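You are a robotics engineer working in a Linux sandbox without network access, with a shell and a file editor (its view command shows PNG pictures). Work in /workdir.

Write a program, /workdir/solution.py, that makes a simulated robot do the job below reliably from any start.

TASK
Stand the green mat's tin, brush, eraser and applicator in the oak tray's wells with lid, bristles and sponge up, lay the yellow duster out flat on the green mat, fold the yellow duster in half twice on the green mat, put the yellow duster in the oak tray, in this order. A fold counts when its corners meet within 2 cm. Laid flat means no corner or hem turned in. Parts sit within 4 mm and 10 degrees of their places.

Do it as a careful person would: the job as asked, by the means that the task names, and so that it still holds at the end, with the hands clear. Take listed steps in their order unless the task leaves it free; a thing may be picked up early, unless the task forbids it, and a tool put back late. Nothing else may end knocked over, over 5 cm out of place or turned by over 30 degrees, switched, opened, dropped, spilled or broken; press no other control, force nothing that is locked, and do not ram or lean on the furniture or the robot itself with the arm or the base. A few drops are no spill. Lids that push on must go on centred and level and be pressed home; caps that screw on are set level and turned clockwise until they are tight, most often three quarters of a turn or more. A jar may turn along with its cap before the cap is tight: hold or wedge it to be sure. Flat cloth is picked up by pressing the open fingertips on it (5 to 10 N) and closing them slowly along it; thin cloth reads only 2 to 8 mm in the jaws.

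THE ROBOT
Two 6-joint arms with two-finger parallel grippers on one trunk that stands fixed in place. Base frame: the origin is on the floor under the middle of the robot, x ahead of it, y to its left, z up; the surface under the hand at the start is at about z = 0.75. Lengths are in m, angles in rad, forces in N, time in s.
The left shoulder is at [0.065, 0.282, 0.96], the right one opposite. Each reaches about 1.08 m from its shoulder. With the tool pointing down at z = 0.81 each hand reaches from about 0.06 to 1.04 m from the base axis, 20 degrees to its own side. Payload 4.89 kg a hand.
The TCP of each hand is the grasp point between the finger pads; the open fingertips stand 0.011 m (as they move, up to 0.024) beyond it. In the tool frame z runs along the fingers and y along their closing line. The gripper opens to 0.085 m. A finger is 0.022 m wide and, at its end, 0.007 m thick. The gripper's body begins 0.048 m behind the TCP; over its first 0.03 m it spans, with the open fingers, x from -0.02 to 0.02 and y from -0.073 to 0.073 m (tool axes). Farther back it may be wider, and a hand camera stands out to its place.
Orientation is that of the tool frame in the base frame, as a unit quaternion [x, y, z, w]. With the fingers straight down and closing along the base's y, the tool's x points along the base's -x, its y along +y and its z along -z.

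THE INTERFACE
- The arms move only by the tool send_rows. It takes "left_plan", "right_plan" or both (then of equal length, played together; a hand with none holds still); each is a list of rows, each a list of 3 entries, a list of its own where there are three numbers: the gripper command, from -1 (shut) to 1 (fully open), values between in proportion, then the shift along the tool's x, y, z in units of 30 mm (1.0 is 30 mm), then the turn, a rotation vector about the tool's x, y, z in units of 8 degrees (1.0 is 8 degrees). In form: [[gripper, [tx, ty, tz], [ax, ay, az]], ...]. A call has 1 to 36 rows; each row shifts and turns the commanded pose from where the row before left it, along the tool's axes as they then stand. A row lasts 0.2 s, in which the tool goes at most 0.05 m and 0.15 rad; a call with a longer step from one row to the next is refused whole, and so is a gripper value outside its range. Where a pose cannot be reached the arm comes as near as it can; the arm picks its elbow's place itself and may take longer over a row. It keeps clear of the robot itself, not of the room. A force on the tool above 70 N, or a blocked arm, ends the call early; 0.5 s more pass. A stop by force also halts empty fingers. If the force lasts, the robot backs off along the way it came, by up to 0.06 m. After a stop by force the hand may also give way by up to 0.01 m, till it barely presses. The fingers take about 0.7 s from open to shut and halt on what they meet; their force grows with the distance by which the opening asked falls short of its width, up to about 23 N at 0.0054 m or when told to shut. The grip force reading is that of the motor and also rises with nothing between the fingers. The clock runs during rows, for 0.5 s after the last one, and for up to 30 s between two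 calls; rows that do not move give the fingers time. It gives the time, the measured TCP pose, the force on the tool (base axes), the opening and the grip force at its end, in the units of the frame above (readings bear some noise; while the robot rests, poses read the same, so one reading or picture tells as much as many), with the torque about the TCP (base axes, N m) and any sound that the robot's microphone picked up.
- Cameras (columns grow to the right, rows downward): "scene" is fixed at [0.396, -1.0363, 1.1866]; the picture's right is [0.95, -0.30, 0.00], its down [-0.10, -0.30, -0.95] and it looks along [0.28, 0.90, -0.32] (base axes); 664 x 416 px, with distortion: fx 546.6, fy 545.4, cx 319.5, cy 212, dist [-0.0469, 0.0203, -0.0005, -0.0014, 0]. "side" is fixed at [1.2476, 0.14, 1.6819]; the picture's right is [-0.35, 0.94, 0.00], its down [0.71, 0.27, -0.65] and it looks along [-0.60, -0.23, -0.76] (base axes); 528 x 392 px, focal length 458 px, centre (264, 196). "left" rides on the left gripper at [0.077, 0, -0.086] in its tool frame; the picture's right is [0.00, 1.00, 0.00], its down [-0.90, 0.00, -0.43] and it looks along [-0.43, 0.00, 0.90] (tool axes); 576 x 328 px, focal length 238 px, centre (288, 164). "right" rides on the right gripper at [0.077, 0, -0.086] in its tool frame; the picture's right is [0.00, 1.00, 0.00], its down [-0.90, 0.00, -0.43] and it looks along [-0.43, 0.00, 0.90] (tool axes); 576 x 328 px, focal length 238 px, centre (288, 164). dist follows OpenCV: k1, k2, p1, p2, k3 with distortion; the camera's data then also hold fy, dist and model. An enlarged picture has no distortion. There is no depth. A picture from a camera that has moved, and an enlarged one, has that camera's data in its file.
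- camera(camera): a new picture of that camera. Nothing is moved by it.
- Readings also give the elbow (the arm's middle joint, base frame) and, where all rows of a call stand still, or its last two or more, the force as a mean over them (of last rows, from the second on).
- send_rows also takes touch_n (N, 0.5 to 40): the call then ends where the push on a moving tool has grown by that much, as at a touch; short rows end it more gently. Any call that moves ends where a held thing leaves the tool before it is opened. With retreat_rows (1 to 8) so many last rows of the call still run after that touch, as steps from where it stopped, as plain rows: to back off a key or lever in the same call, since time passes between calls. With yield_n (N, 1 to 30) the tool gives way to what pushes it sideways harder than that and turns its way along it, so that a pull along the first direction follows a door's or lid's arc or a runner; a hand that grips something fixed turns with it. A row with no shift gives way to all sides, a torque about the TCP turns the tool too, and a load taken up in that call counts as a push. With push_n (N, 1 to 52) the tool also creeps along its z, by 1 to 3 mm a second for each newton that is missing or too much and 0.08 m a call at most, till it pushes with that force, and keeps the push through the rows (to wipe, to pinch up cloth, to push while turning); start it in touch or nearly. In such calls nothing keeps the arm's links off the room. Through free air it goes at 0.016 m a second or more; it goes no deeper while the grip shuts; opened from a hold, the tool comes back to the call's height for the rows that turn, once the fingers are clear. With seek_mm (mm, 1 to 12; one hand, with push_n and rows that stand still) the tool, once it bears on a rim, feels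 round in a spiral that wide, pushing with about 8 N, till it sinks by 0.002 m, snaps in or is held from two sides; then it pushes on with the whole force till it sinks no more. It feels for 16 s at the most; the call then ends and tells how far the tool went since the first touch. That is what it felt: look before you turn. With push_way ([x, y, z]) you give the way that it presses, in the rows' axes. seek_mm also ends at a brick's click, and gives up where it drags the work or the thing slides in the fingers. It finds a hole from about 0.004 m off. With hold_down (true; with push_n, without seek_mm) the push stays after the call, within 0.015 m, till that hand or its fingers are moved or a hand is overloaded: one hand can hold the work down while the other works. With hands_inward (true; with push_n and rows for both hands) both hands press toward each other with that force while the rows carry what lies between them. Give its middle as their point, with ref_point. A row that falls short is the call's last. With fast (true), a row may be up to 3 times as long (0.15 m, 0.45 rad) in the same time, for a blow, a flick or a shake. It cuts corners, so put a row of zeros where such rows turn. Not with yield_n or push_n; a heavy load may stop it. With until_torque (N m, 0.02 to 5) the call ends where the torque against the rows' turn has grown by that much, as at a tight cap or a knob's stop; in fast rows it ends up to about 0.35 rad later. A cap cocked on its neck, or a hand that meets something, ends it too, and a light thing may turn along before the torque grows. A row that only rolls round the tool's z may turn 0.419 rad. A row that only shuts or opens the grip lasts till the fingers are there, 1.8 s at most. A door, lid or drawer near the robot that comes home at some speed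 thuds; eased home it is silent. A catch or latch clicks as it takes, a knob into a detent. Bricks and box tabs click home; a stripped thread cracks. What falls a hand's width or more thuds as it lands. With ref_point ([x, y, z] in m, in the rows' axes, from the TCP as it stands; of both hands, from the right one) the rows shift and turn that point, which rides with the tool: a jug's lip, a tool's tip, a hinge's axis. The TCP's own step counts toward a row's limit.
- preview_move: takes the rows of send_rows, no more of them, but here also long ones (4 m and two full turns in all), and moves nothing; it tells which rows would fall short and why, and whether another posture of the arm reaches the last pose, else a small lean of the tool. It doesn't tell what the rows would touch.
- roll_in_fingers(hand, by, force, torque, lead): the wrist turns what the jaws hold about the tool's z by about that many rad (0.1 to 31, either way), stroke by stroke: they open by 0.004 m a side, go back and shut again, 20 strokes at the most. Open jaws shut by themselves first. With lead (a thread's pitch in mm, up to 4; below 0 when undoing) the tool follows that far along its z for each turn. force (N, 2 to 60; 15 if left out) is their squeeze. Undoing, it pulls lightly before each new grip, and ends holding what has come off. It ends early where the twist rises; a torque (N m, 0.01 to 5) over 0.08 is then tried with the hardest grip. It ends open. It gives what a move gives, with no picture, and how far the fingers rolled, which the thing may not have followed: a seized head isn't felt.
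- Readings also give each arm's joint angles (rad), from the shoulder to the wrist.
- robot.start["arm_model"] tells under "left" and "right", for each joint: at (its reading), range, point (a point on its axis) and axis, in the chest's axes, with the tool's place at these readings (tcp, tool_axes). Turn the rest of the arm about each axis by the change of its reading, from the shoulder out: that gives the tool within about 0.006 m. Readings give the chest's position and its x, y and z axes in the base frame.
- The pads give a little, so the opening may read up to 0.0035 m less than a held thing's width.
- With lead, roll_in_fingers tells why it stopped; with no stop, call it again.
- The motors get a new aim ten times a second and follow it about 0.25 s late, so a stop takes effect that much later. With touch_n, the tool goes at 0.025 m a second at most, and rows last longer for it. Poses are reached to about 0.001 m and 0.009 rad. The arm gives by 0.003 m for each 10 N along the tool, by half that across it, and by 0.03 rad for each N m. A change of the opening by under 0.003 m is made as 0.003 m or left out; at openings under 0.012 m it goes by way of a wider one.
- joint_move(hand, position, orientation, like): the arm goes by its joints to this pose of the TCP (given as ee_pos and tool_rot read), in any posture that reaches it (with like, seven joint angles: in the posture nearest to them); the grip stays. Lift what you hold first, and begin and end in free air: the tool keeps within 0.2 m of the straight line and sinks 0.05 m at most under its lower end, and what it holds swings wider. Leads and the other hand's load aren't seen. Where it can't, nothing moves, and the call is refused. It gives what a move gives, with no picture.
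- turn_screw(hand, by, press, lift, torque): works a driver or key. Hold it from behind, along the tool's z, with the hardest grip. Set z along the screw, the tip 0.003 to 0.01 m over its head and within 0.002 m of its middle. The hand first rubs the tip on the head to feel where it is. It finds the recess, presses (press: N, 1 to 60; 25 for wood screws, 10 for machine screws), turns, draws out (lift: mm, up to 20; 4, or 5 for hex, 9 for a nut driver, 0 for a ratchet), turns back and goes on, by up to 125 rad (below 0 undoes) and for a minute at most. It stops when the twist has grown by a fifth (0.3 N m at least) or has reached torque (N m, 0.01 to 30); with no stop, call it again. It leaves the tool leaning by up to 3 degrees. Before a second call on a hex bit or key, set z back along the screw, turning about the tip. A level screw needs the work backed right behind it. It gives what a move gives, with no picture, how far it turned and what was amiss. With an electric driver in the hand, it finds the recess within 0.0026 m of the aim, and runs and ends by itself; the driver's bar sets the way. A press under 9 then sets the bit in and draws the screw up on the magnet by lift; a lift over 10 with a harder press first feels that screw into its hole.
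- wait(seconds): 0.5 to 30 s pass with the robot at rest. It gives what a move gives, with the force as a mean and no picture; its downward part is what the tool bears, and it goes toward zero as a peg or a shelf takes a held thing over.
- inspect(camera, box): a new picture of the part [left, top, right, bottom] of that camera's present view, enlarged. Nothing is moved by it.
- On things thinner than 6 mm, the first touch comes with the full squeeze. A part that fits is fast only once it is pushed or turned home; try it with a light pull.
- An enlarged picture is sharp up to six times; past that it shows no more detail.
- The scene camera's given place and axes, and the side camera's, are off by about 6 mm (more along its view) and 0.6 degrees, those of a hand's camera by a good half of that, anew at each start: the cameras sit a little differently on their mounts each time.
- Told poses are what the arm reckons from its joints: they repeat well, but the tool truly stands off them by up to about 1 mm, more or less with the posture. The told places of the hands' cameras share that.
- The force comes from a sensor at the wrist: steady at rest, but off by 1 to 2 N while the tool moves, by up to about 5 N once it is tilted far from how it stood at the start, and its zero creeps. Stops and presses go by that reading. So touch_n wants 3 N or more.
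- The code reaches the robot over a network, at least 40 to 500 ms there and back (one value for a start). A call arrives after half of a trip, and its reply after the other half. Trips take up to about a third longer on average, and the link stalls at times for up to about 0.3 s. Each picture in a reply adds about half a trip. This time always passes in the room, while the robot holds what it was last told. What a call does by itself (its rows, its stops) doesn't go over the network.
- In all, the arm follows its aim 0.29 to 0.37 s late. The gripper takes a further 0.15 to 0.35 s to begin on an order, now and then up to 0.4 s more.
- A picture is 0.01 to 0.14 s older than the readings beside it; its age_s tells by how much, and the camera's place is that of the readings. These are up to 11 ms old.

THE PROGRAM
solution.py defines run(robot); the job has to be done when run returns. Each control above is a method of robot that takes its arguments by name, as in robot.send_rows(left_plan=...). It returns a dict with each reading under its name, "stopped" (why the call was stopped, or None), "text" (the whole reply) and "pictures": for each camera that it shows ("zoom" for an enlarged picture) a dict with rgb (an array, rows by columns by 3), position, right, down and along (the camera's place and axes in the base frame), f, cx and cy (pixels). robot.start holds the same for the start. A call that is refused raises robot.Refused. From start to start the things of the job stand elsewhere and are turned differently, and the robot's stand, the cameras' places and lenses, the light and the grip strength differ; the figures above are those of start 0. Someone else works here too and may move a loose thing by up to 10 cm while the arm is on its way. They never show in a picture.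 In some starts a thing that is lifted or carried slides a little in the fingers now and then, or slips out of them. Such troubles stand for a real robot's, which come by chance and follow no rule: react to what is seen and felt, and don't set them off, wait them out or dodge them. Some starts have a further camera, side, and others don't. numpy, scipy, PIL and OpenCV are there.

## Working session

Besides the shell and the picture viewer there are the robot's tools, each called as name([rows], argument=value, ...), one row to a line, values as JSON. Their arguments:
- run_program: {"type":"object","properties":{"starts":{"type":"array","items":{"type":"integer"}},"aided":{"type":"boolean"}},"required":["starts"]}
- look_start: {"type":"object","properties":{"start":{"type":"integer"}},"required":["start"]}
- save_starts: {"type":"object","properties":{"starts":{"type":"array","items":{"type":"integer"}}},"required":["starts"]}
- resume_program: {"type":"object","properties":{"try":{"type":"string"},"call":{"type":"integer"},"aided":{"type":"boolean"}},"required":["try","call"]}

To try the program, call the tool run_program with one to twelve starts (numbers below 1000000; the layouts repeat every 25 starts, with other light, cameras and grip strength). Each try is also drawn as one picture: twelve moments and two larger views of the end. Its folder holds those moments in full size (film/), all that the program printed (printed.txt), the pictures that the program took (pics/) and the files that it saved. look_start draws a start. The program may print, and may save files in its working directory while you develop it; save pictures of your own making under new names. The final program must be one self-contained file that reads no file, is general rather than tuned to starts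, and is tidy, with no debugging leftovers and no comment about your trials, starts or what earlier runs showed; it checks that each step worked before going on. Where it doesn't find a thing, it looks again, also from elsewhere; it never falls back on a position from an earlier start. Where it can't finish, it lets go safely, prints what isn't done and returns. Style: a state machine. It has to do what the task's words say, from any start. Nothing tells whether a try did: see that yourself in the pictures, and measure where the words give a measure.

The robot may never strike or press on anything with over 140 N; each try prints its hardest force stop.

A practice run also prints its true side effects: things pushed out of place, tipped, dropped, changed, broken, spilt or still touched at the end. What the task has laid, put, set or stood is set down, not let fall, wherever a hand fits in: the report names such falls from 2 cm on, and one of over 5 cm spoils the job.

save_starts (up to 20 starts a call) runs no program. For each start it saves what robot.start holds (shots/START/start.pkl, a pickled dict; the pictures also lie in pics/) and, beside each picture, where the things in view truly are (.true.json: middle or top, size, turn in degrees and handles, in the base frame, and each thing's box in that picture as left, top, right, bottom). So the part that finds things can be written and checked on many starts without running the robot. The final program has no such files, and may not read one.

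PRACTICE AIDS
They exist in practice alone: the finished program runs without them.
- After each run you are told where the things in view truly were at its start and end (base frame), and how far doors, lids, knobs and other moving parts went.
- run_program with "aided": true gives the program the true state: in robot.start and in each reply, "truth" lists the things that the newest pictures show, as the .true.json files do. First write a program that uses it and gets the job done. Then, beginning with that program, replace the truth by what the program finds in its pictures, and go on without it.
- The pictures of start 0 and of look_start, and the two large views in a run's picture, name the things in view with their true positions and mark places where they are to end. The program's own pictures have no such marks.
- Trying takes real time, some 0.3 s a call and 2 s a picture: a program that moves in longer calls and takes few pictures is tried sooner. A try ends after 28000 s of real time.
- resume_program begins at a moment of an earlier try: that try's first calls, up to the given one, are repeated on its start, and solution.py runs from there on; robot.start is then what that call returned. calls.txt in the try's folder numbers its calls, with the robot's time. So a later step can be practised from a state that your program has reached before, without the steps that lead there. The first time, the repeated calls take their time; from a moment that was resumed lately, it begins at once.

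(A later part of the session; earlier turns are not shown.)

```bash
cd /workdir/dev && cat p1_motion.py p7_cloth.py
```

```text
import contextlib
import math

import cv2
import numpy as np
from scipy import ndimage, optimize
from scipy.spatial.transform import Rotation

# ---------------------------------------------------------------- geometry

HANDS = ("left", "right")
OTHER = {"left": "right", "right": "left"}
SIDE = {"left": 1.0, "right": -1.0}
SHOULDER = {h: np.array([0.06, 0.42 * SIDE[h], 0.96]) for h in HANDS}
WRIST_OFFSET, WRIST_LINK, TOOL_LENGTH = 0.134, 0.100, 0.242
MAX_SPAN = 0.800            # shoulder to wrist, a little short of a straight elbow
MAX_ROLL = 2.95             # of the last joint
OPEN = 0.085
UP = np.array([0.0, 0.0, 1.0])
CAMERA_AT = np.array([0.077, 0.0, -0.086])
CAMERA_AXES = Rotation.from_euler("zy", [math.pi / 2, -0.445]).as_matrix()   # right, down, along
CAMERA_PITCH = 0.445  # build: drop


def unit(v):
    v = np.asarray(v, float)
    return v / max(np.linalg.norm(v), 1e-12)


def capped(v, length):
    return unit(v) * min(np.linalg.norm(v), length)


def heading(v):
    return math.atan2(v[1], v[0])


def along(angle):
    return np.array([math.cos(angle), math.sin(angle)])


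def across(v):
    return np.array([-v[1], v[0]])


def at(xy, z):
    return np.array([xy[0], xy[1], z])


def wrap(angle, period=2 * math.pi):
    return (angle + period / 2) % period - period / 2


def apart(a, b):
    return float(np.linalg.norm(np.asarray(a) - np.asarray(b)))


def turn(rotvec):
    return Rotation.from_rotvec(rotvec).as_matrix()


def tool(yaw=0.0, lean=(0.0, 0.0)):
    """Fingers down, camera behind the heading `yaw`, then the tips leant along `lean` (rad)."""
    return turn([lean[1], -lean[0], 0.0]) @ turn(UP * yaw) @ np.diag([-1.0, 1.0, -1.0])


def fingertip(gap):
    """How far the fingertips stand beyond the TCP at this opening."""
    return float(np.interp(gap, [0, 0.02, 0.04, 0.06, OPEN], [0.0239, 0.0241, 0.0222, 0.0187, 0.011]))


def posture(hand, p, rot):
    """Shoulder-to-wrist span, last joint's angle and distance from the wrist's singularity."""
    w = p - TOOL_LENGTH * rot[:, 2] - SHOULDER[hand]
    swing = heading(w) + SIDE[hand] * math.asin(min(1.0, WRIST_OFFSET / math.hypot(w[0], w[1])))
    ahead, normal = at(along(swing), 0), at(across(along(swing)), 0)
    link = np.cross(rot[:, 2], normal)
    freedom = np.linalg.norm(link)
    elbow_side = w - WRIST_LINK * link / freedom
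    roll = math.atan2(link @ rot[:, 1], -link @ rot[:, 0])
    return math.hypot(elbow_side @ ahead, elbow_side[2]), roll, freedom


def reachable(hand, p, rot):
    span, roll, freedom = posture(hand, p, rot)
    return 0.2 < span <= MAX_SPAN and abs(roll) <= MAX_ROLL and freedom > 0.3


def outward(hand, p):
    return unit((np.asarray(p)[:2] - SHOULDER[hand][:2]))


def reaching(hand, p, yaw, lean=(0.0, 0.0)):
    """The tool's axes for `yaw` and `lean`, leant outward as far as it takes to reach p."""
    for extra in np.arange(0.0, 1.5, 0.02):
        rot = tool(yaw, np.asarray(lean) + extra * outward(hand, p))
        if posture(hand, p, rot)[0] <= MAX_SPAN:
            break
    return rot


def shifted(hand, pose, shift):
    """The pose with its fingertips shifted, and leant outward about them as far as it takes to reach."""
    tip = pose[0] + fingertip(0.0) * pose[1][:, 2] + shift
    for lean in np.arange(0.0, 0.8, 0.02):
        rot = turn(at(-across(outward(hand, tip)), 0) * lean) @ pose[1]
        p = tip - fingertip(0.0) * rot[:, 2]
        if posture(hand, p, rot)[0] <= MAX_SPAN + 0.008:
            break
    return p, rot


def segment(hand, start, goal, step, rows=None):
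    """Poses on the straight way between two poses, rolling the way that the last joint allows."""
    (p, rot), (q, end) = start, goal
    axis = np.cross(rot[:, 2], end[:, 2])
    swing = unit(axis) * math.atan2(np.linalg.norm(axis), rot[:, 2] @ end[:, 2])
    rest = (turn(swing) @ rot).T @ end
    twist = math.atan2(rest[1, 0], rest[0, 0])
    rolled = posture(hand, q, end)[1] - posture(hand, p, rot)[1]
    twist += 2 * math.pi * round((rolled - twist) / (2 * math.pi))
    angle = math.hypot(np.linalg.norm(swing), twist)
    n = rows or max(1, math.ceil(apart(p, q) / step), math.ceil(angle / 0.14))
    return [(p + (q - p) * k / n, turn(swing * k / n) @ rot @ turn(UP * twist * k / n))
            for k in range(1, n + 1)]


# ---------------------------------------------------------------- the robot

class Setback(Exception):
    """A step did not turn out as planned."""


class Rig:
    """Absolute moves and pictures on top of the robot's relative rows."""

    def __init__(self, robot):
        self.robot = robot
        self.reply = robot.start
        self.aim = {h: self.pose(h) for h in HANDS}
        self.asked = {h: min(OPEN, self.gap(h)) for h in HANDS}

    def pose(self, hand):
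        return (np.array(self.reply[hand + "_ee_pos"], float),
                Rotation.from_quat(self.reply[hand + "_tool_rot"]).as_matrix())

    def gap(self, hand):
        return float(self.reply[hand + "_finger_gap"])

    def force(self, hand):
        return np.array(self.reply[hand + "_wrist_force"], float)

    def play(self, paths, gaps=None, **options):
        """Run lists of poses (and openings), one row each; returns why it stopped, or None."""
        count = max(len(path) for path in paths.values())
        for first in range(0, count, 36):
            plans = {}
            for hand, path in paths.items():
                plans[hand + "_plan"] = plan = []
                for k in range(first, min(first + 36, count)):
                    (p, rot), (q, end) = self.aim[hand], path[min(k, len(path) - 1)]
                    if gaps and hand in gaps:
                        self.asked[hand] = gaps[hand][min(k, len(gaps[hand]) - 1)]
                    shift, twist = capped(rot.T @ (q - p), 0.049), capped(Rotation.from_matrix(rot.T @ end).as_rotvec(), 0.149)
                    plan.append([float(np.clip(2 * self.asked[hand] / OPEN - 1, -1, 1)),
                                 (shift / 0.03).tolist(), (twist / math.radians(8)).tolist()])
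                    self.aim[hand] = (p + rot @ shift, rot @ turn(twist))
            self.reply = self.robot.send_rows(**plans, **options)
            stopped = self.reply["stopped"]
            misses = {hand: apart(self.aim[hand][0], self.pose(hand)[0]) for hand in paths}
            if not stopped and "push_n" not in options and max(misses.values()) > 0.02:
                stopped = "the arm fell short of its aim"
            for hand in paths:
                if stopped or "push_n" in options or misses[hand] > 0.006:
                    self.aim[hand] = self.pose(hand)
            if stopped:
                return stopped
        return None

    def route(self, ways, step=0.045):
        """Rows through each hand's list of poses; the hands pass their poses together."""
        paths = {hand: [] for hand in ways}
        for k in range(max(len(poses) for poses in ways.values())):
            legs = {hand: (paths[hand][-1] if paths[hand] else self.aim[hand], poses[min(k, len(poses) - 1)])
                    for hand, poses in ways.items()}
            rows = max(len(segment(hand, *leg, step)) for hand, leg in legs.items())
            for hand, leg in legs.items():
                paths[hand] += segment(hand, *leg, step, rows)
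        return paths

    def go(self, hand, *poses, step=0.045, gap=None, **options):
        return self.play(self.route({hand: poses}, step), None if gap is None else {hand: [gap]}, **options)

    def fingers(self, hands, gaps):
        return self.play({h: [self.aim[h]] * len(gaps) for h in hands}, {h: gaps for h in hands})

    def settle(self, hand, pose):
        """Brings the hand to a pose and takes out most of what the arm sags by."""
        self.go(hand, pose, pose, pose, pose)
        miss = pose[0] - self.pose(hand)[0]
        if 0.0005 < np.linalg.norm(miss) < 0.006:
            self.go(hand, *[(pose[0] + 0.7 * miss, pose[1])] * 3)
from p6_outline import *  # build: drop


# ---------------------------------------------------------------- holding the duster

HANG_Z = 1.29               # of the fingertips that hold it by one corner
INSET = 0.013               # of a pinch from the side hem
# Pinches at a corner, from the neatest to the surest: how far along the hem, how far inside it, and how wide.
PINCHES = ((INSET, 0.015, 0.036), (0.016, 0.030, 0.044), (0.035, 0.036, 0.054))
BITE = 0.038                # of a pinch from the fold that it takes up
SPARE = 0.011               # by which the top layer is drawn back first, since such a pinch takes more of that one


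def tipped(hand, tip, yaw, leans, gap=0.0):
    """The pose with the fingertips at `tip` for the first of `leans` in reach, and that lean's rank from 0 to 1."""
    for k, lean in enumerate(leans):
        rot = tool(yaw, lean)
        p = tip - fingertip(gap) * rot[:, 2]
        if posture(hand, p, rot)[0] <= MAX_SPAN:
            return (p, rot), k / len(leans)
    return (p, rot), 1.0


def leant(hand, tip, yaw, lean):
    """As `tipped`, for one lean, to which as much of an outward lean is added as it takes to reach."""
    return tipped(hand, tip, yaw, [lean + t * outward(hand, tip) for t in np.arange(0.0, 1.3, 0.02)])


def squarely(hand, tip, yaw):
    """As `leant` for an upright tool, but turned so that, however it leans, its pads still stand along `yaw`."""
    (_, rot), _ = leant(hand, tip, yaw, np.zeros(2))
    return leant(hand, tip, yaw - wrap(heading(-rot[:, 0]) - yaw), np.zeros(2))


def laying_leans(hand, tip, way, least):
    """Leans from `least` along `way` on, first further that way and then round toward the arm's reach."""
    swing = wrap(heading(outward(hand, tip)) - heading(way))
    most = max(least, 1.0 * math.cos(swing))
    first = [size * way for size in np.arange(least, most, 0.03)]
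    return first + [(1 - t) * most * way + t * 1.25 * outward(hand, tip) for t in np.linspace(0, 1, 30)]


def pinch_pose(hand, xy, yaw, z, gap, tilt=(0.0, 0.0)):
    """The pose with both fingertips on the level z, leant about their closing line only; also gives the lean."""
    way = along(yaw) * np.sign(along(yaw) @ outward(hand, xy))
    for lean in np.arange(0.0, 0.9, 0.03):
        rot = tool(yaw, lean * way + tilt)
        p = at(xy + way * min(0.008, 0.08 * lean), z + 0.011 * math.sin(lean)) - fingertip(gap) * rot[:, 2]
        if posture(hand, p + 0.02 * UP, rot)[0] <= MAX_SPAN:
            break
    return (p, rot), lean


class Pair:
    """Both hands on one line of the cloth: their distance from its middle and their yaws from its heading."""

    def __init__(self, half, twists):
        self.half, self.twists = half, twists

    def poses(self, x, y, z, angle, lean):
        """Both hands' poses, with the line's middle at x, y, z and the tips leant along `angle`, and their strain.

        Where that is out of reach, both hands stay back together.
        """
        way = along(angle)
        for back in np.arange(0.0, 0.1, 0.005):
            poses, strains = {}, []
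            for hand in HANDS:
                tip = at((x - back, y) + SIDE[hand] * self.half * across(way), z)
                leans = laying_leans(hand, tip, way if lean >= 0 else -way, abs(lean))
                poses[hand], strain = tipped(hand, tip, angle + self.twists[hand], leans)
                strains.append(strain)
            if max(strains) < 1:
                break
        return poses, max(strains) + 5 * back


class Hands:
    """The ways in which the fingers take, move and leave the cloth."""

    def __init__(self, rig, eyes, kit):
        self.rig, self.eyes, self.kit = rig, eyes, kit

    def holds(self, hand):
        return self.rig.asked[hand] == 0 and self.rig.gap(hand) > 0.0008

    def holding(self, *hands):
        if not all(self.holds(hand) for hand in hands):
            raise Setback("the duster is not in the fingers")

    def tips(self, hand):
        p, rot = self.rig.pose(hand)
        return p + rot[:, 2] * fingertip(0.0)

    def move(self, ways, step=0.03):
        stopped = self.rig.play(self.rig.route(ways, step))
        if stopped:
            raise Setback(f"a hand was stopped: {stopped}")

    def shift(self, hands, *shifts, step=0.02):
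        self.move({h: [shifted(h, self.rig.aim[h], shift) for shift in shifts] for h in hands}, step)

    def lift(self, hands, height):
        """Raises hands from the cloth; a jolt as they come free does not stop them for good."""
        path = self.rig.route({h: [shifted(h, self.rig.aim[h], height * UP)] * 3 for h in hands}, 0.012)
        if self.rig.play(path):
            self.rig.play({h: poses[-1:] * 3 for h, poses in path.items()})

    def touch_down(self, poses, gaps):
        """Brings open fingertips from above to their poses."""
        above = {h: (p + 0.04 * UP, rot) for h, (p, rot) in poses.items()}
        if not any(self.holds(hand) for hand in HANDS):
            self.eyes.travel(above, max(gaps.values()))
        self.rig.play(self.rig.route({h: [pose] * 3 for h, pose in above.items()}), {h: [gap] for h, gap in gaps.items()})
        self.move({h: [pose] for h, pose in poses.items()}, 0.012)

    def pinch(self, tries, yaws):
        """Presses the fingertips on the cloth, shuts them along it and lifts a little to try the hold.

        Each hand goes through its `tries`, a place and an opening each, until it has a hold.
        """
        rig = self.rig
        for k in range(max(map(len, tries.values()))):
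            grips = {h: tries[h][k] for h in tries if k < len(tries[h]) and not self.holds(h)}
            if not grips:
                break
            self.touch_down({h: pinch_pose(h, xy, yaws[h], self.kit.level(xy) + 0.002, gap)[0] for h, (xy, gap) in grips.items()},
                            {h: gap for h, (_, gap) in grips.items()})
            rig.play({h: [rig.aim[h]] * 6 for h in grips},
                     {h: np.array([3, 3, 3, 2, 1, 0]) * gap / 3 for h, (_, gap) in grips.items()}, push_n=7)
            first = [(h, gap, round(pinch_pose(h, xy, yaws[h], MAT_Z, gap)[1], 2), rig.gap(h)) for h, (xy, gap) in grips.items()]  # dbg
            self.lift(grips, 0.035)
            note("pinched", k, first, [rig.gap(h) for h in grips])  # dbg
        self.holding(*tries)

    def press(self, hand, force, pull=(0.0, 0.0)):
        """Presses the fingertips down where they are, and then draws them by `pull`."""
        rig = self.rig
        rig.play({hand: [rig.aim[hand]] * 4}, push_n=force)
        if any(pull):
            (p, rot), count = rig.aim[hand], max(5, math.ceil(np.linalg.norm(pull) / 0.004))
            rig.play({hand: [(p + at(pull, 0) * min(1, k / count), rot) for k in range(1, count + 2)]}, push_n=force)

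    def pinch_fold(self, hand, fold, way, yaw, spare):
        """Pins all layers down with one finger, `way` from their fold, and rolls the fold up to it with the other."""
        rig, gap, tilt = self.rig, BITE + 0.008, 0.01
        start = fold + way * (BITE - spare - gap / 2)
        self.touch_down({hand: pinch_pose(hand, start, yaw, MAT_Z + 0.005, gap, way * tilt)[0]}, {hand: gap})
        self.press(hand, 3, way * spare)
        self.press(hand, 7)
        p, rot = rig.aim[hand]
        gaps = [*np.repeat(np.linspace(gap, 0.012, 9)[1:], 3), *[0.0] * 5]
        rig.play({hand: [(p + at(way, -tilt) * (gap - g) / 2 - 0.0021 * UP - rot[:, 2] * (fingertip(g) - fingertip(gap)), rot)
                         for g in gaps]}, {hand: gaps})
        self.shift([hand], *[0.004 * UP] * 3, 0.015 * UP, step=0.005)
        note("fold pinched", hand, rig.gap(hand), self.tips(hand))  # dbg
        self.holding(hand)

    def stroke(self, hand, yaw, way, pull=(0.0, 0.0)):
        """Lowers the shut fingers along a way of x, y and height, presses on the cloth, and draws them by `pull`."""
        poses = [pinch_pose(hand, point[:2], yaw, self.kit.level(way[-1][:2]) + point[2], 0.0)[0] for point in way]
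        self.eyes.travel({hand: poses[0]}, 0.0)
        self.move({hand: poses[1:]}, 0.006)
        self.press(hand, 3, pull)
        self.lift([hand], 0.04)

    def sweep(self, pair, keys, step):
        """Moves a pair of hands through keys of x, y, z, heading and lean."""
        keys, dense = np.array(keys, float), []
        for a, b in zip(keys, keys[1:]):
            count = math.ceil(max(apart(a[:3], b[:3]) + pair.half * abs(b[3] - a[3]), 1e-6) / step)
            dense += [pair.poses(*(a + (b - a) * k / count))[0] for k in range(1, count + 1)]
        self.move({hand: [poses[hand] for poses in dense] for hand in HANDS}, 0.045)
        self.holding(*HANDS)

    def stretch(self, pair, half, key, step):
        """Widens a pair of hands to `half`, or until the cloth between them is taut."""
        pair.half = half
        if self.rig.play(self.rig.route({hand: [pose] for hand, pose in pair.poses(*key)[0].items()}, step), touch_n=4):
            pair.half = min(half, apart(self.tips("left"), self.tips("right")) / 2)
        note("stretch", half, pair.half)  # dbg

    def slide_out(self, ways):
        """Opens fingers that lean along each hand's way and draws them back from the cloth."""
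        aim = self.rig.aim
        self.rig.fingers(ways, [0.02])
        self.move({h: [shifted(h, aim[h], at(-back * way, rise)) for back, rise in ((0.04, 0.016), (0.045, 0.07))]
                   for h, way in ways.items()}, 0.02)

    def hand_over(self, giver):
        """Leaves the hanging cloth to the other hand, and draws the giver's fingers out of it along their length."""
        rig, taker = self.rig, OTHER[giver]
        away, yaw = np.array([-0.14, 0.26 * SIDE[giver]]), heading(-rig.aim[giver][1][:, 0])
        rig.fingers([giver], [OPEN])
        rig.go(giver, leant(giver, self.tips(taker) + at(away, 0.24), yaw, -0.6 * unit(away))[0], step=0.02)
        if not self.holds(taker):
            self.set_down(giver)
        self.holding(taker)

    def set_down(self, hand):
        """Lays whatever hangs from a hand on the mat, and lets go of it."""
        rig, mat = self.rig, self.kit.mat
        self.eyes.travel({hand: rig.aim[hand]})
        top = at(self.tips(hand), max(1.18, self.tips(hand)[2]))
        far, near = (SHOULDER[hand][:2] + capped(mat.out(xy) - SHOULDER[hand][:2], 0.99) for xy in ((-0.02, -0.1), (-0.17, -0.05)))
        poses = [leant(hand, tip, heading(outward(hand, mat.centre)), np.zeros(2))[0]
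                 for tip in (top, at(far, 1.18), at(far, 1.05), at(near, MAT_Z + 0.02))]
        if rig.go(hand, *poses, step=0.025):
            rig.go(hand, poses[-1], step=0.025)
        rig.fingers([hand], [0.06])
        self.lift([hand], 0.08)

    def reach_under(self, point, azimuth, back, dip=0.445):
        """The pose of a hand that comes from aside, its camera below it, `back` short of the point."""
        rot = tool(azimuth, along(azimuth) * (math.pi / 2 - dip))
        return point - at(along(azimuth), 0) * back, rot

    def take_lowest(self, holder, spot):
        """Hangs the cloth over a spot and takes its lowest tip with the other hand; gives the length between."""
        rig, taker = self.rig, OTHER[holder]
        azimuth = heading(outward(taker, spot)) - SIDE[taker] * 0.7
        yaw, top = azimuth + math.pi, at(spot, HANG_Z)
        hang = tipped(holder, top, yaw, [t * outward(holder, spot) for t in np.arange(0, 1.4, 0.03)])[0]
        p, rot = rig.aim[holder]
        self.move({holder: [(at(p, HANG_Z), reaching(holder, at(p, HANG_Z), heading(-rot[:, 0]))), hang]})
        self.holding(holder)
        for attempt in range(4):
            tip, lines = top + at(along(yaw) * 0.05, -0.35), []
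            aside = min((azimuth - 0.8, azimuth + 0.8), key=lambda a: abs(posture(taker, *self.reach_under(tip, a, 0.2))[0] - 0.5))
            first, last = (azimuth, aside) if attempt % 2 else (aside, azimuth)
            for way, back in ((first, 0.2), (last, 0.2), (last, 0.08)):
                view = self.reach_under(tip + 0.015 * UP, way, back)
                rig.go(taker, view, view, view, gap=0.07)
                line = lowest_tip(self.eyes.look(taker), tip)
                if line is None:
                    raise Setback("the duster is not seen to hang from the hand")
                lines.append(line)
                tip = meeting(lines) if len(lines) > 1 else line[1]
                note("tip", tip, self.rig.pose(taker)[0])  # dbg
            truth(rig, "hanging")  # dbg
            self.move({taker: [self.reach_under(tip + 0.016 * UP, last, -0.005 * (attempt > 1))] * 2}, 0.02)
            rig.fingers([taker], [0.0])
            self.holding(holder)
            if self.holds(taker):
                return apart(top, tip)
            rig.go(taker, self.reach_under(tip, last, 0.2), gap=0.07)
        raise Setback("the duster's lowest corner was missed")
```

```bash
cd /workdir/dev && cat p8_duster.py
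```

```text
from p7_cloth import *  # build: drop


# ---------------------------------------------------------------- laying out and folding the duster

# How far along the lay, how high and how far leant the fingertips go, from the laid cloth's middle.
DIAGONAL_LAY = ((0.12, 1.14, 0.0), (0.24, 1.02, 0.0), (0.24, 0.961, 0.0), (0.03, 0.797, 0.0), (0.0, 0.769, 0.0))
HEM_LAY = ((0.188, 1.05, 0.2), (0.188, 1.036, 0.2), (0.135, 1.007, 0.3), (-0.078, 0.800, 0.6), (-0.1215, 0.7746, 0.7))
FOLD_LAY = ((-0.128, 0.926, -0.1), (-0.128, 0.901, -0.1), (-0.080, 0.8765, -0.2), (0.033, 0.789, -0.5), (0.064, 0.7746, -0.7))
# The first fold's held end as it is lifted: how far forward, to the left, up and leant.
FLAG_LIFT = ((0.01, -0.03, 0.08, 0.5), (0.02, -0.07, 0.14, 0.35), (0.02, -0.08, 0.16, 0.25))
# The strip's held end: how far ahead of the end that rests, how high, and how far the right hand leans.
END_LAY = ((-0.06, 0.31, 0.4), (-0.15, 0.30, 0.4), (-0.15, 0.225, 0.4), (0.06, 0.22, 0.4),
           (0.125, 0.122, 0.4), (0.096, 0.108, 0.5), (0.056, 0.082, 0.6))
END_RETURN = ((0.022, 0.045, 0.7), (0.004, 0.018, 0.7))
FLAG_TURN = -0.5            # of the cloth that hangs from that end, from the strip's length
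SKEW = 0.3                  # of the right hand's clamp from the strip's length
TRAIL = 0.07                # from the fingers that draw the folded duster to the point about which it swings
# How far past the compartment's middle and how high the fingertips draw it.
TRAY_LAY = ((-0.23, 0.779), (-0.135, 0.807), (-0.06, 0.807), (0.0, 0.802), (0.05, 0.785), (0.06, 0.776))


def lay_keys(frame, lay):
    return [(*frame.out((s, 0.0)), z, frame.angle, lean) for s, z, lean in lay]


def nearer_hand(xy):
    return min(HANDS, key=lambda hand: apart(xy, SHOULDER[hand][:2]))


class Duster(Hands):
    """Spreads the duster, folds it twice and takes it to the tray."""

    def __init__(self, rig, eyes, kit):
        super().__init__(rig, eyes, kit)
        self.place = None           # where it was last seen or laid
        self.loose = None           # where its four corners lie, if it is folded
        self.outline = None
        self.floor = None           # a chart of the mat
        self.room = None            # and how far each of its cells is from what stands there

    # ---- looking

    def search(self):
        """Looks over the table for the duster, from one place after the other."""
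        for spot in self.kit.mat.out([(-0.1, 0.45), (-0.1, -0.05), (-0.05, 0.2), (-0.1, -0.4), (-0.1, 0.7)]):
            pictures = self.eyes.overview({nearer_hand(spot): spot - (0.08, 0.0)})
            blob = spot_duster(pictures, self.kit.tray, spot, 0.5, MAT_Z, 0.004)
            if blob:
                return blob.centre
        raise Setback("the duster was not found")

    def see(self, half, angle=0.0):
        """Looks straight down on the duster, expected within `half` of its last place; gives its outline."""
        blob = None
        for _ in range(4):
            if self.place is None:
                self.place = self.search()
            hand, z = nearer_hand(self.place), max(MAT_Z, min(FLOOR_Z, self.kit.level(self.place))) + 0.002
            yaws = [angle + SIDE[hand] * quarter * math.pi / 2 for quarter in (0, 1, -1)]
            picture = self.eyes.peer(hand, at(self.place, z), 0.03 + 2.3 * half, half, yaws)
            blob = spot_duster([picture], self.kit.tray, self.place, half + 0.08, z)
            self.place = blob.centre if blob else None
            if blob and blob.whole:
                break
            half = min(0.22, half + 0.04)
        if not blob:
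            raise Setback("the duster was not found")
        self.outline = Outline(blob)
        return self.outline

    def square(self, side, angle, slack):
        """The frame, size and corners of the outline if it is a square with about this side, else None."""
        frame, size, corners = self.outline.box(angle)
        note("box", frame.centre, math.degrees(frame.angle), size * 1000, "corners", (np.abs(corners) - size / 2) * 1000, "fill", self.outline.area / size.prod()); truth(self.rig, "box")  # dbg
        if (np.abs(size - side).max() < slack and (size / 2 - np.abs(corners)).max() < 0.004 + slack
                and abs(self.outline.area / size.prod() - 1) < 0.04):
            return frame, size, frame.out(corners)
        return None

    def opened(self):
        """Whether the outline is that of a single layer, but for its hems."""
        return self.outline.area > 0.68 * HEM ** 2

    def see_stack(self, angle):
        """Looks at the folded duster, whose second fold lies toward `angle`, and closely at its loose corners."""
        self.see(0.11, angle)
        shape = self.square(HEM / 2, angle, 0.016)
        if not shape:
            raise Setback("the duster does not lie as a folded square")
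        frame, size, _ = shape
        spot = at(frame.out(0.022 - size / 2), self.outline.blob.chart.z)
        hand = nearer_hand(spot[:2])
        stack = Stack(self.outline, frame, size, self.eyes.peer(hand, spot, 0.2, 0.05))
        truth(self.rig, "loose")  # dbg
        return stack

    def on_mat(self, points):
        return MAT.beyond(self.kit.mat.into(points)).max() < 0

    # ---- choosing places

    def chart_mat(self):
        """Notes how much room there is on the mat; the tray is given twice the berth of other things."""
        mat = self.kit.mat
        pictures = self.eyes.overview({"left": mat.out((-0.2, 0.12)), "right": mat.out((-0.2, -0.23))})
        self.kit.mat = mat = spot_mat(pictures) or mat
        self.floor = chart = Chart(pictures, mat.out((0.0, -0.1)), 0.32, MAT_Z, 0.004)
        free = cv2.morphologyEx(np.uint8(chart.green | chart.yellow | ~chart.seen), cv2.MORPH_CLOSE, chart.disc(0.008))
        taken = (free == 0) & (MAT.beyond(mat.into(chart.xy)) < -0.012)
        self.room = np.minimum(ndimage.distance_transform_edt(~taken) * chart.cell, TRAY.beyond(self.kit.tray.into(chart.xy)) / 2)

    def leftmost(self, size, x, angle, margin):
        """The frame farthest to the left on the mat, at this x and angle, that has room for a rectangle, or None."""
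        mat, rim = self.kit.mat, Shape(size, MAT_Z, blunt=0.0).edge[::3, :2]
        inside = np.vstack([rim * share for share in (1.0, 0.75, 0.5, 0.25)])
        for y in np.arange(0.1, -0.25, -0.005):
            frame = Frame(mat.out((x, y)), mat.angle + angle)
            points = frame.out(inside)
            local = mat.into(points)
            if local[:, 1].min() > 0.02 - MAT.size[1] / 2 and self.floor.value(self.room, points[local[:, 0] > -0.27]).min() > margin:
                return frame
        return None

    def best_place(self, frames, cost=lambda frame: 0.0):
        frames = [frame for frame in frames if frame]
        if not frames:
            raise Setback("there is no room for the duster on the mat")
        return min(frames, key=cost)

    def flat_place(self, next_pinch, overhang):
        """Where both hands can lay the duster flat, and then pinch it `next_pinch` beyond its middle."""
        mat, pair = self.kit.mat, Pair(HEM / 2 - INSET, {hand: -math.pi / 2 for hand in HANDS})

        def cost(frame):
            strain = max(pair.poses(*key)[1] for key in lay_keys(frame, HEM_LAY)[1::3])
            lean = max(pinch_pose(hand, frame.out((next_pinch, SIDE[hand] * pair.half)), frame.angle + math.pi / 2, MAT_Z, 0.04)[1]
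                       for hand in HANDS)
            x, y = frame.out((HEM_LAY[-1][0], pair.half))
            cramped = max(0.0, 0.55 + 0.6 * max(0.0, -0.31 - y) - x)
            return (3 * strain ** 6 + lean + 20 * cramped + 0.3 * abs(frame.angle - mat.angle)
                    + 1.5 * abs(mat.into(frame.centre)[0] + 0.045))

        return self.best_place([self.leftmost((HEM, HEM), x + HEM / 2 * along(angle).sum() + 0.02 - MAT.size[0] / 2, angle, 0.025)
                                for angle in np.radians(np.arange(0, 41, 5)) for x in np.arange(-overhang, 0.06, 0.015)], cost)

    # ---- spreading

    def free_to_pinch(self, xy):
        local = self.kit.tray.into(xy)
        return TRAY.beyond(local) > 0.035 or np.abs(local - COMPARTMENT).max() < 0.055

    def pick_up(self, by_tip):
        """Pinches the duster by its sharpest tip, or else well inside its outline; gives the hand.

        A folded duster is pinched near its loose corners, from which it opens best.
        """
        outline = self.see(0.17)
        tips = [tip for tip in outline.corners(0.012, 2.0).values() if self.free_to_pinch(tip.point)
                and self.kit.mat.into(tip.point)[0] > -MAT.size[0] / 2 - 0.02
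                and apart(tip.point, SHOULDER[nearer_hand(tip.point)][:2]) < 0.95]
        loose, self.loose = self.loose, None
        if by_tip and tips and loose is None:
            tip = min(tips, key=lambda corner: corner.angle)
            tries, yaw = [(tip.point + tip.inward * inside, gap) for _, inside, gap in PINCHES[:2]], heading(tip.inward)
        else:
            chart, depth = outline.blob.chart, ndimage.distance_transform_edt(outline.blob.mask)
            inner = chart.xy[::5, ::5][depth[::5, ::5] > min(30, 0.7 * depth.max())]
            handy = SHOULDER[nearer_hand(outline.centre)][:2] if loose is None else loose
            place = min(inner, key=lambda xy: apart(xy, handy) + (not self.free_to_pinch(xy)))
            tries, yaw = [(place, 0.044), (place, 0.056)], heading(outward(nearer_hand(place), place))
        place = tries[0][0]
        hand = "left" if apart(place, SHOULDER["left"][:2]) < 0.88 else nearer_hand(place)
        note("pick", hand, place, yaw); truth(self.rig, "heap")  # dbg
        self.pinch({hand: tries}, {hand: yaw + math.pi * (abs(wrap(yaw - heading(outward(hand, place)))) > 2.6)})
        return hand

    def lay_diagonal(self, holder):
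        """Gets two opposite corners into the hands and lays the duster down as a triangle."""
        mat = self.kit.mat
        angle, twists = mat.angle + 0.38, {hand: -SIDE[hand] * math.pi / 2 for hand in HANDS}
        frame = Frame(mat.out((-0.185, 0.035)) - 0.19 * across(along(angle)), angle)
        keys = lay_keys(frame, DIAGONAL_LAY)
        spot = mat.out((np.clip(0.76 - mat.centre[0], -0.11, 0.1), max(0.04, -0.21 - mat.centre[1])))
        self.place = mat.out((-0.07, -0.08))
        for _ in range(8):
            length = self.take_lowest(holder, spot)
            note("length", length)  # dbg
            self.shift([OTHER[holder]], 0.04 * UP)
            self.move({hand: [pose] for hand, pose in Pair(max(0.1, length / 2 - 0.02), twists).poses(*keys[0])[0].items()})
            self.holding(*HANDS)
            if length > 0.335:
                break
            self.hand_over(holder)
            holder = OTHER[holder]
            self.eyes.travel({holder: self.rig.aim[holder]})
        else:
            raise Setback("no two opposite corners of the duster could be taken")
        pair = Pair(length / 2 - 0.02, twists)
        self.stretch(pair, min(0.19, length / 2 + 0.007), keys[0], 0.005)
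        truth(self.rig, "stretched")  # dbg
        self.sweep(pair, keys, 0.015)
        self.place = frame.out((0.08, 0.0))
        self.rig.fingers(HANDS, [0.025])
        self.move({h: [shifted(h, self.rig.aim[h], at(SIDE[h] * 0.03 * frame.axes[1], rise)) for rise in (0.01, 0.06)]
                   for h in HANDS}, 0.015)

    def twists(self, grips, angle, frame):
        """Each hand's yaw from the held hem's heading: one that its wrist allows throughout, camera on the high side."""
        def demerit(hand, twist):
            pose, lean = pinch_pose(hand, grips[hand], angle + twist, MAT_Z, 0.04)
            pair = Pair(HEM / 2 - INSET, {h: twist for h in HANDS})
            rolls = [posture(hand, *pose)[1]] + [posture(hand, *pair.poses(*key)[0][hand])[1] for key in lay_keys(frame, HEM_LAY)]
            return 10 * (max(np.abs(np.unwrap(rolls))) > MAX_ROLL - 0.25) - pose[1][2, 0] + 0.02 * max(np.abs(rolls))
        return {hand: min((-math.pi / 2, math.pi / 2), key=lambda twist: demerit(hand, twist)) for hand in HANDS}

    def lift_and_lay(self, twists, drift, slack, frame, lay):
        """Lifts the cloth that both hands have pinched, takes up the slack between them and lays it down in a frame."""
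        left, right = (self.tips(hand)[:2] for hand in HANDS)
        pair, middle, keys = Pair(apart(left, right) / 2 + 0.001, twists), (left + right) / 2, lay_keys(frame, lay)
        angle, top = frame.angle + wrap(heading(-across(left - right)) - frame.angle), keys[0][2] + 0.015
        self.sweep(pair, [(*middle, MAT_Z + 0.04, angle, 0.0), (*(middle + drift), MAT_Z + 0.6 * (top - MAT_Z), angle, 0.0),
                          (*(middle + drift), top, angle, 0.0), (*keys[0][:2], top, *keys[0][3:]), keys[0]], 0.025)
        if slack > 0.004:
            self.stretch(pair, pair.half + slack / 2, keys[0], 0.0015)
        self.rig.robot.wait(seconds=1)
        truth(self.rig, "hang")  # dbg
        self.sweep(pair, keys, 0.015)
        self.place = frame.centre

    def best_hem(self):
        """The best hem that both hands can pinch, or None; the far one was not held last, and so is the cleanest."""
        options = []
        for hem in self.outline.hems():
            grips = [hem.spot(hand, *PINCHES[0][:2]) for hand in HANDS]
            lean = max(pinch_pose(hand, xy, hem.angle + math.pi / 2, MAT_Z, 0.04)[1] for hand, xy in zip(HANDS, grips))
            note("hem", hem.flaw, hem.length, lean, *grips, hem.inward)  # dbg
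            if lean < 0.6 and all(self.free_to_pinch(xy) and self.kit.mat.into(xy)[0] > -0.24 for xy in grips):
                options.append((hem.flaw + 0.02 * lean + (0.05 if self.opened() else 0.012) * hem.inward[0], hem))
        return min(options, key=lambda option: option[0])[1] if options else None

    def lay_by_hem(self, hem):
        """Lays the duster out by a hem: flat on the mat by a clean far one, else so that the far one is in reach next."""
        allowed = 0.035 if self.outline.area > 0.88 * HEM ** 2 else 0.025
        clean = self.opened() and hem.flaw < allowed and hem.inward @ along(hem.angle) < 0
        frame = self.flat_place(0.0, 0.0) if clean else self.flat_place(HEM / 2 - 0.02, 0.1)
        note("lay", clean, self.kit.mat.into(frame.centre), math.degrees(frame.angle), hem.length)  # dbg
        tries = {hand: [(hem.spot(hand, aside, inside), gap) for aside, inside, gap in PINCHES[not self.opened() and corner.angle > 1.2:]]
                 for hand, corner in hem.corners.items()}
        angle = frame.angle + wrap(hem.angle - frame.angle)
        twists = self.twists({hand: tries[hand][0][0] for hand in HANDS}, angle, frame)
        self.pinch(tries, {hand: angle + twists[hand] for hand in HANDS})
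        self.lift_and_lay(twists, hem.inward * 0.09, min(0.03, HEM - hem.length), frame, HEM_LAY)
        self.slide_out({hand: frame.axes[0] for hand in HANDS})
        return frame.angle

    def smooth(self, corner, inward, thickness=0.0):
        """Lays a curled corner down with a slanting stroke outward."""
        hand = nearer_hand(corner)
        ahead = heading(outward(hand, corner))
        self.stroke(hand, ahead + wrap(heading(inward) - ahead, math.pi),
                    [at(corner + inside * inward, height + thickness) for inside, height in ((0.04, 0.028), (0.02, 0.009), (0.01, 0.004))])

    # ---- folding

    def fold_across(self, corners):
        """Lifts the flat duster by the middles of its side hems, so that it hangs in two halves, and lays it down.

        The strip then runs away from the robot, and the left hand keeps hold of its near end; gives its heading.
        """
        right, left = corners[:2].mean(0), corners[2:].mean(0)
        inset = 0.012 * unit(left - right)
        x = max(-0.04, 0.73 - self.kit.mat.centre[0])
        strip = self.best_place(self.leftmost((HEM, HEM / 2), x, angle, 0.04) for angle in (-0.2, 0.0, -0.4))
        note("strip", self.kit.mat.into(strip.centre), strip.angle)  # dbg
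        self.pinch({"right": [(right + inset, 0.04)], "left": [(left - inset, 0.04)]}, dict.fromkeys(HANDS, heading(-inset)))
        self.lift_and_lay(dict.fromkeys(HANDS, -math.pi / 2), 0.0, 0.0, Frame(strip.centre, strip.angle + math.pi / 2), FOLD_LAY)
        self.slide_out({"right": -strip.axes[1]})
        truth(self.rig, "strip")  # dbg
        return strip.angle

    def take_double_corner(self, angle):
        """Lifts the first fold's held end until the two corners beside it hang free, clamps these and swings them out."""
        rig, held = self.rig, Frame(self.tips("left")[:2], angle)
        lift = [leant("left", at(held.out((x, y)), MAT_Z + z), angle, -lean * held.axes[1])[0] for x, y, z, lean in FLAG_LIFT]
        clamp = at(held.out(np.add(FLAG_LIFT[-1][:2], (-0.024, 0.005))), MAT_Z + FLAG_LIFT[-1][2] - 0.11)
        before, rot = self.reach_under(clamp, angle + FLAG_TURN, 0.08, 0.5)
        aside = at(-0.12 * held.axes[1], 0.12)
        rig.play(rig.route({"right": [(rig.aim["right"][0] + aside, rig.aim["right"][1]), (before + aside, rot),
                                      (before + 0.06 * UP, rot), (before, rot)]}), {"right": [OPEN]})
        self.move({"left": lift + lift[-1:] * 3}, 0.015)
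        note("flag", self.tips("left"), clamp); self.eyes.look("right"); truth(rig, "flag")  # dbg
        self.move({"right": [self.reach_under(clamp, angle + FLAG_TURN, 0.0, 0.5)] * 2}, 0.02)
        rig.fingers(["right"], [0.0])
        note("clamp", self.tips("right"), rig.gap("right")); self.eyes.look("right"); truth(rig, "clamp")  # dbg
        self.holding(*HANDS)
        clear = self.tips("left") + at(-0.08 * held.axes[1], -0.08)
        self.move({"right": [leant("right", clear, angle + math.pi / 4, 0.9 * along(angle + 0.2))[0]]}, 0.015)

    def carry_end(self, end, width, keys):
        """Moves the strip's held end through keys, which count from the frame of the end that rests."""
        ways = {hand: [] for hand in HANDS}
        for forward, height, lean in keys:
            left = at(end.out((forward + 0.012, min(0.132 - width / 2, width / 2 - 0.012))), MAT_Z + height)
            right = at(end.out((forward + 0.026, 0.009 - width / 2)), MAT_Z + height)
            ways["left"].append(leant("left", left, end.angle, -0.7 * end.axes[1])[0])
            ways["right"].append(leant("right", right, end.angle + math.pi / 2 - SKEW, lean * along(end.angle - SKEW))[0])
        self.move(ways, 0.015)
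        self.holding(*HANDS)

    def resting_end(self, end):
        """The frame and the width of the strip's end that lies on the mat, near the frame `end`."""
        z = MAT_Z + 0.003
        blob = spot_duster([self.eyes.look("left", at(end.centre, z), 0.11)], self.kit.tray, end.centre, 0.16, z)
        if not blob:
            raise Setback("the strip's end is not seen on the mat")
        outline = Outline(blob)
        pairs = [outline.double_corner(end.out((0.0, side * HEM / 4)), end.angle + side * 0.75 * math.pi) for side in (-1, 1)]
        right, left = np.mean(pairs, 1)
        note("resting", right, left, end.into(right) * 1000, end.into(left) * 1000, apart(right, left), "stagger", apart(*pairs[0]))  # dbg
        if apart((right + left) / 2, end.centre) > 0.05 or abs(apart(right, left) - HEM / 2) > 0.025 or apart(*pairs[0]) > 0.021:
            raise Setback("the strip's end did not come to lie straight")
        return Frame((right + left) / 2, heading(-across(left - right))), apart(right, left)

    def fold_along(self):
        """Lifts the strip, combs its free end over the table's edge, lays half of it down and brings the held end back."""
        spot = self.best_place([self.leftmost((HEM / 2 + 0.04, HEM / 2), -0.1, 0.0, 0.045)])
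        end = Frame(spot.out((-HEM / 4, 0.0)), spot.angle)
        self.carry_end(end, HEM / 2, END_LAY[:2])
        self.rig.robot.wait(seconds=1)
        truth(self.rig, "hang")  # dbg
        self.carry_end(end, HEM / 2, END_LAY[2:])
        self.place = spot.centre
        truth(self.rig, "hover")  # dbg
        end, width = self.resting_end(end)
        self.carry_end(end, width, END_RETURN)
        note("down", self.tips("left"), self.tips("right")); truth(self.rig, "down")  # dbg
        self.slide_out({"left": -end.axes[1], "right": along(end.angle - SKEW)})
        self.place = end.out((HEM / 4, 0.0))
        return end.angle

    def draw_taut(self, stack):
        """Draws the second fold's slack out of the top layer, so that its corner comes over the others."""
        frame = stack.frame
        place = frame.out(stack.short + (0.028, 0.022) - stack.size / 2)
        self.stroke("right", frame.angle - math.pi / 2, [at(place + 0.01 * frame.axes[0], 0.035), at(place, 0.005)],
                    -min(0.02, stack.short[0] - 0.002) * frame.axes[0])

    # ---- putting away

    def sled_way(self, stack, size, aside):
        """The places and headings by which the stack's fold, held `aside` from its middle, is drawn into the tray."""
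        lane = Frame(self.kit.tray.out(COMPARTMENT), self.kit.tray.angle + math.pi / 2)
        start = stack.out((size[0] / 2 - BITE - TRAIL, 0.0))
        ahead = lane.into(start)[1] / -(stack.axes[0] @ lane.axes[1])
        bend, straight = start + ahead * stack.axes[0], lane.out((-0.195, 0.0))
        ease = bend - min(ahead, 1.3 * apart(bend, straight)) * stack.axes[0]
        trail = [(start, stack.axes[0])]
        trail += [((1 - t) ** 2 * ease + 2 * t * (1 - t) * bend + t * t * straight, unit((1 - t) * (bend - ease) + t * (straight - bend)))
                  for t in np.linspace(0, 1, 9)]
        trail += [(lane.out((s - TRAIL, 0.0)), lane.axes[0]) for s, _ in TRAY_LAY[2:]]
        tips = [xy + TRAIL * way + aside * across(way) for xy, way in trail]
        return [(at(tip, np.interp(lane.into(tip)[0], *zip(*TRAY_LAY))), heading(way)) for tip, (_, way) in zip(tips, trail)]

    def towing(self, stack, hand, twist, aside):
        """A hand's poses, and their strains, as it draws the stack into the tray."""
        return zip(*[squarely(hand, tip, angle + twist) for tip, angle in self.sled_way(stack.frame, stack.size, aside)])

    def take_stack(self, stack):
        """Pinches the stack by its second fold with the hand that can best draw it into the tray; gives that and its twist."""
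        def demerit(hand, twist):
            poses, strains = self.towing(stack, hand, twist, 0.0)
            rolls = np.unwrap([posture(hand, *pose)[1] for pose in poses])
            camera = min((p + rot @ CAMERA_AT)[2] for p, rot in poses[-4:])
            return (10 * (np.abs(rolls).max() > MAX_ROLL) + max(strains) + 10 * max(0.0, 0.865 - camera)
                    + pinch_pose(hand, fold, frame.angle + twist, MAT_Z, 0.04)[1] / 2)

        frame, fold = stack.frame, stack.frame.out((stack.size[0] / 2, 0.0))
        hand, twist = min(((hand, twist) for hand in HANDS for twist in (-math.pi / 2, math.pi / 2)), key=lambda way: demerit(*way))
        self.pinch_fold(hand, fold, -frame.axes[0], frame.angle + twist, SPARE + 0.8 * min(0.01, stack.short[0]))
        note("sled", hand, twist, demerit(hand, twist), frame.into(self.tips(hand)[:2])); truth(self.rig, "pinched")  # dbg
        return hand, twist

    def put_away(self, stack):
        """Draws the stack by its second fold into the tray, low enough that it never hangs."""
        hand, twist = self.take_stack(stack)
        poses, _ = self.towing(stack, hand, twist, stack.frame.into(self.tips(hand)[:2])[1])
        self.place = None
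        self.move({hand: poses}, 0.012)
        truth(self.rig, "in")  # dbg
        self.holding(hand)
        self.rig.fingers([hand], [0.02])
        self.shift([hand], *[at(0.005 * self.kit.tray.axes[1], rise) for rise in (0.03, 0.08)])
        self.place = self.kit.tray.out(COMPARTMENT)

    def clear_of_walls(self):
        """Whether the outline lies on the floor of the tray's compartment."""
        return (np.abs(self.kit.tray.into(self.outline.line) - COMPARTMENT) - COMPARTMENT_SIZE / 2).max() < -0.002

    def slide_to_middle(self, stack):
        """Slides the whole stack, with a finger pressed on it, to the middle of the compartment."""
        middle = self.kit.tray.out(COMPARTMENT)
        pull = capped(middle - stack.frame.centre, 0.04)
        hand = nearer_hand(middle)
        self.stroke(hand, heading(outward(hand, middle)), [at(middle - pull, height) for height in (0.05, 0.008)], pull)
        self.place = middle

    def let_go(self):
        """Sets down whatever the hands hold of the duster, and opens them."""
        rig = self.rig
        holders = sorted(filter(self.holds, HANDS), key=lambda hand: -self.tips(hand)[2])
        if holders and self.tips(holders[0])[2] > MAT_Z + 0.11:
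            if len(holders) > 1:
                self.hand_over(holders[1])
            self.set_down(holders[0])
            self.place = self.kit.mat.out((-0.07, -0.08))
        elif holders:
            rig.play(rig.route({h: [(rig.aim[h][0] - max(0.0, self.tips(h)[2] - MAT_Z - 0.02) * UP, rig.aim[h][1])] for h in holders},
                               0.01), touch_n=5)
        rig.fingers(HANDS, [0.04])
        self.lift(HANDS, 0.06)
```

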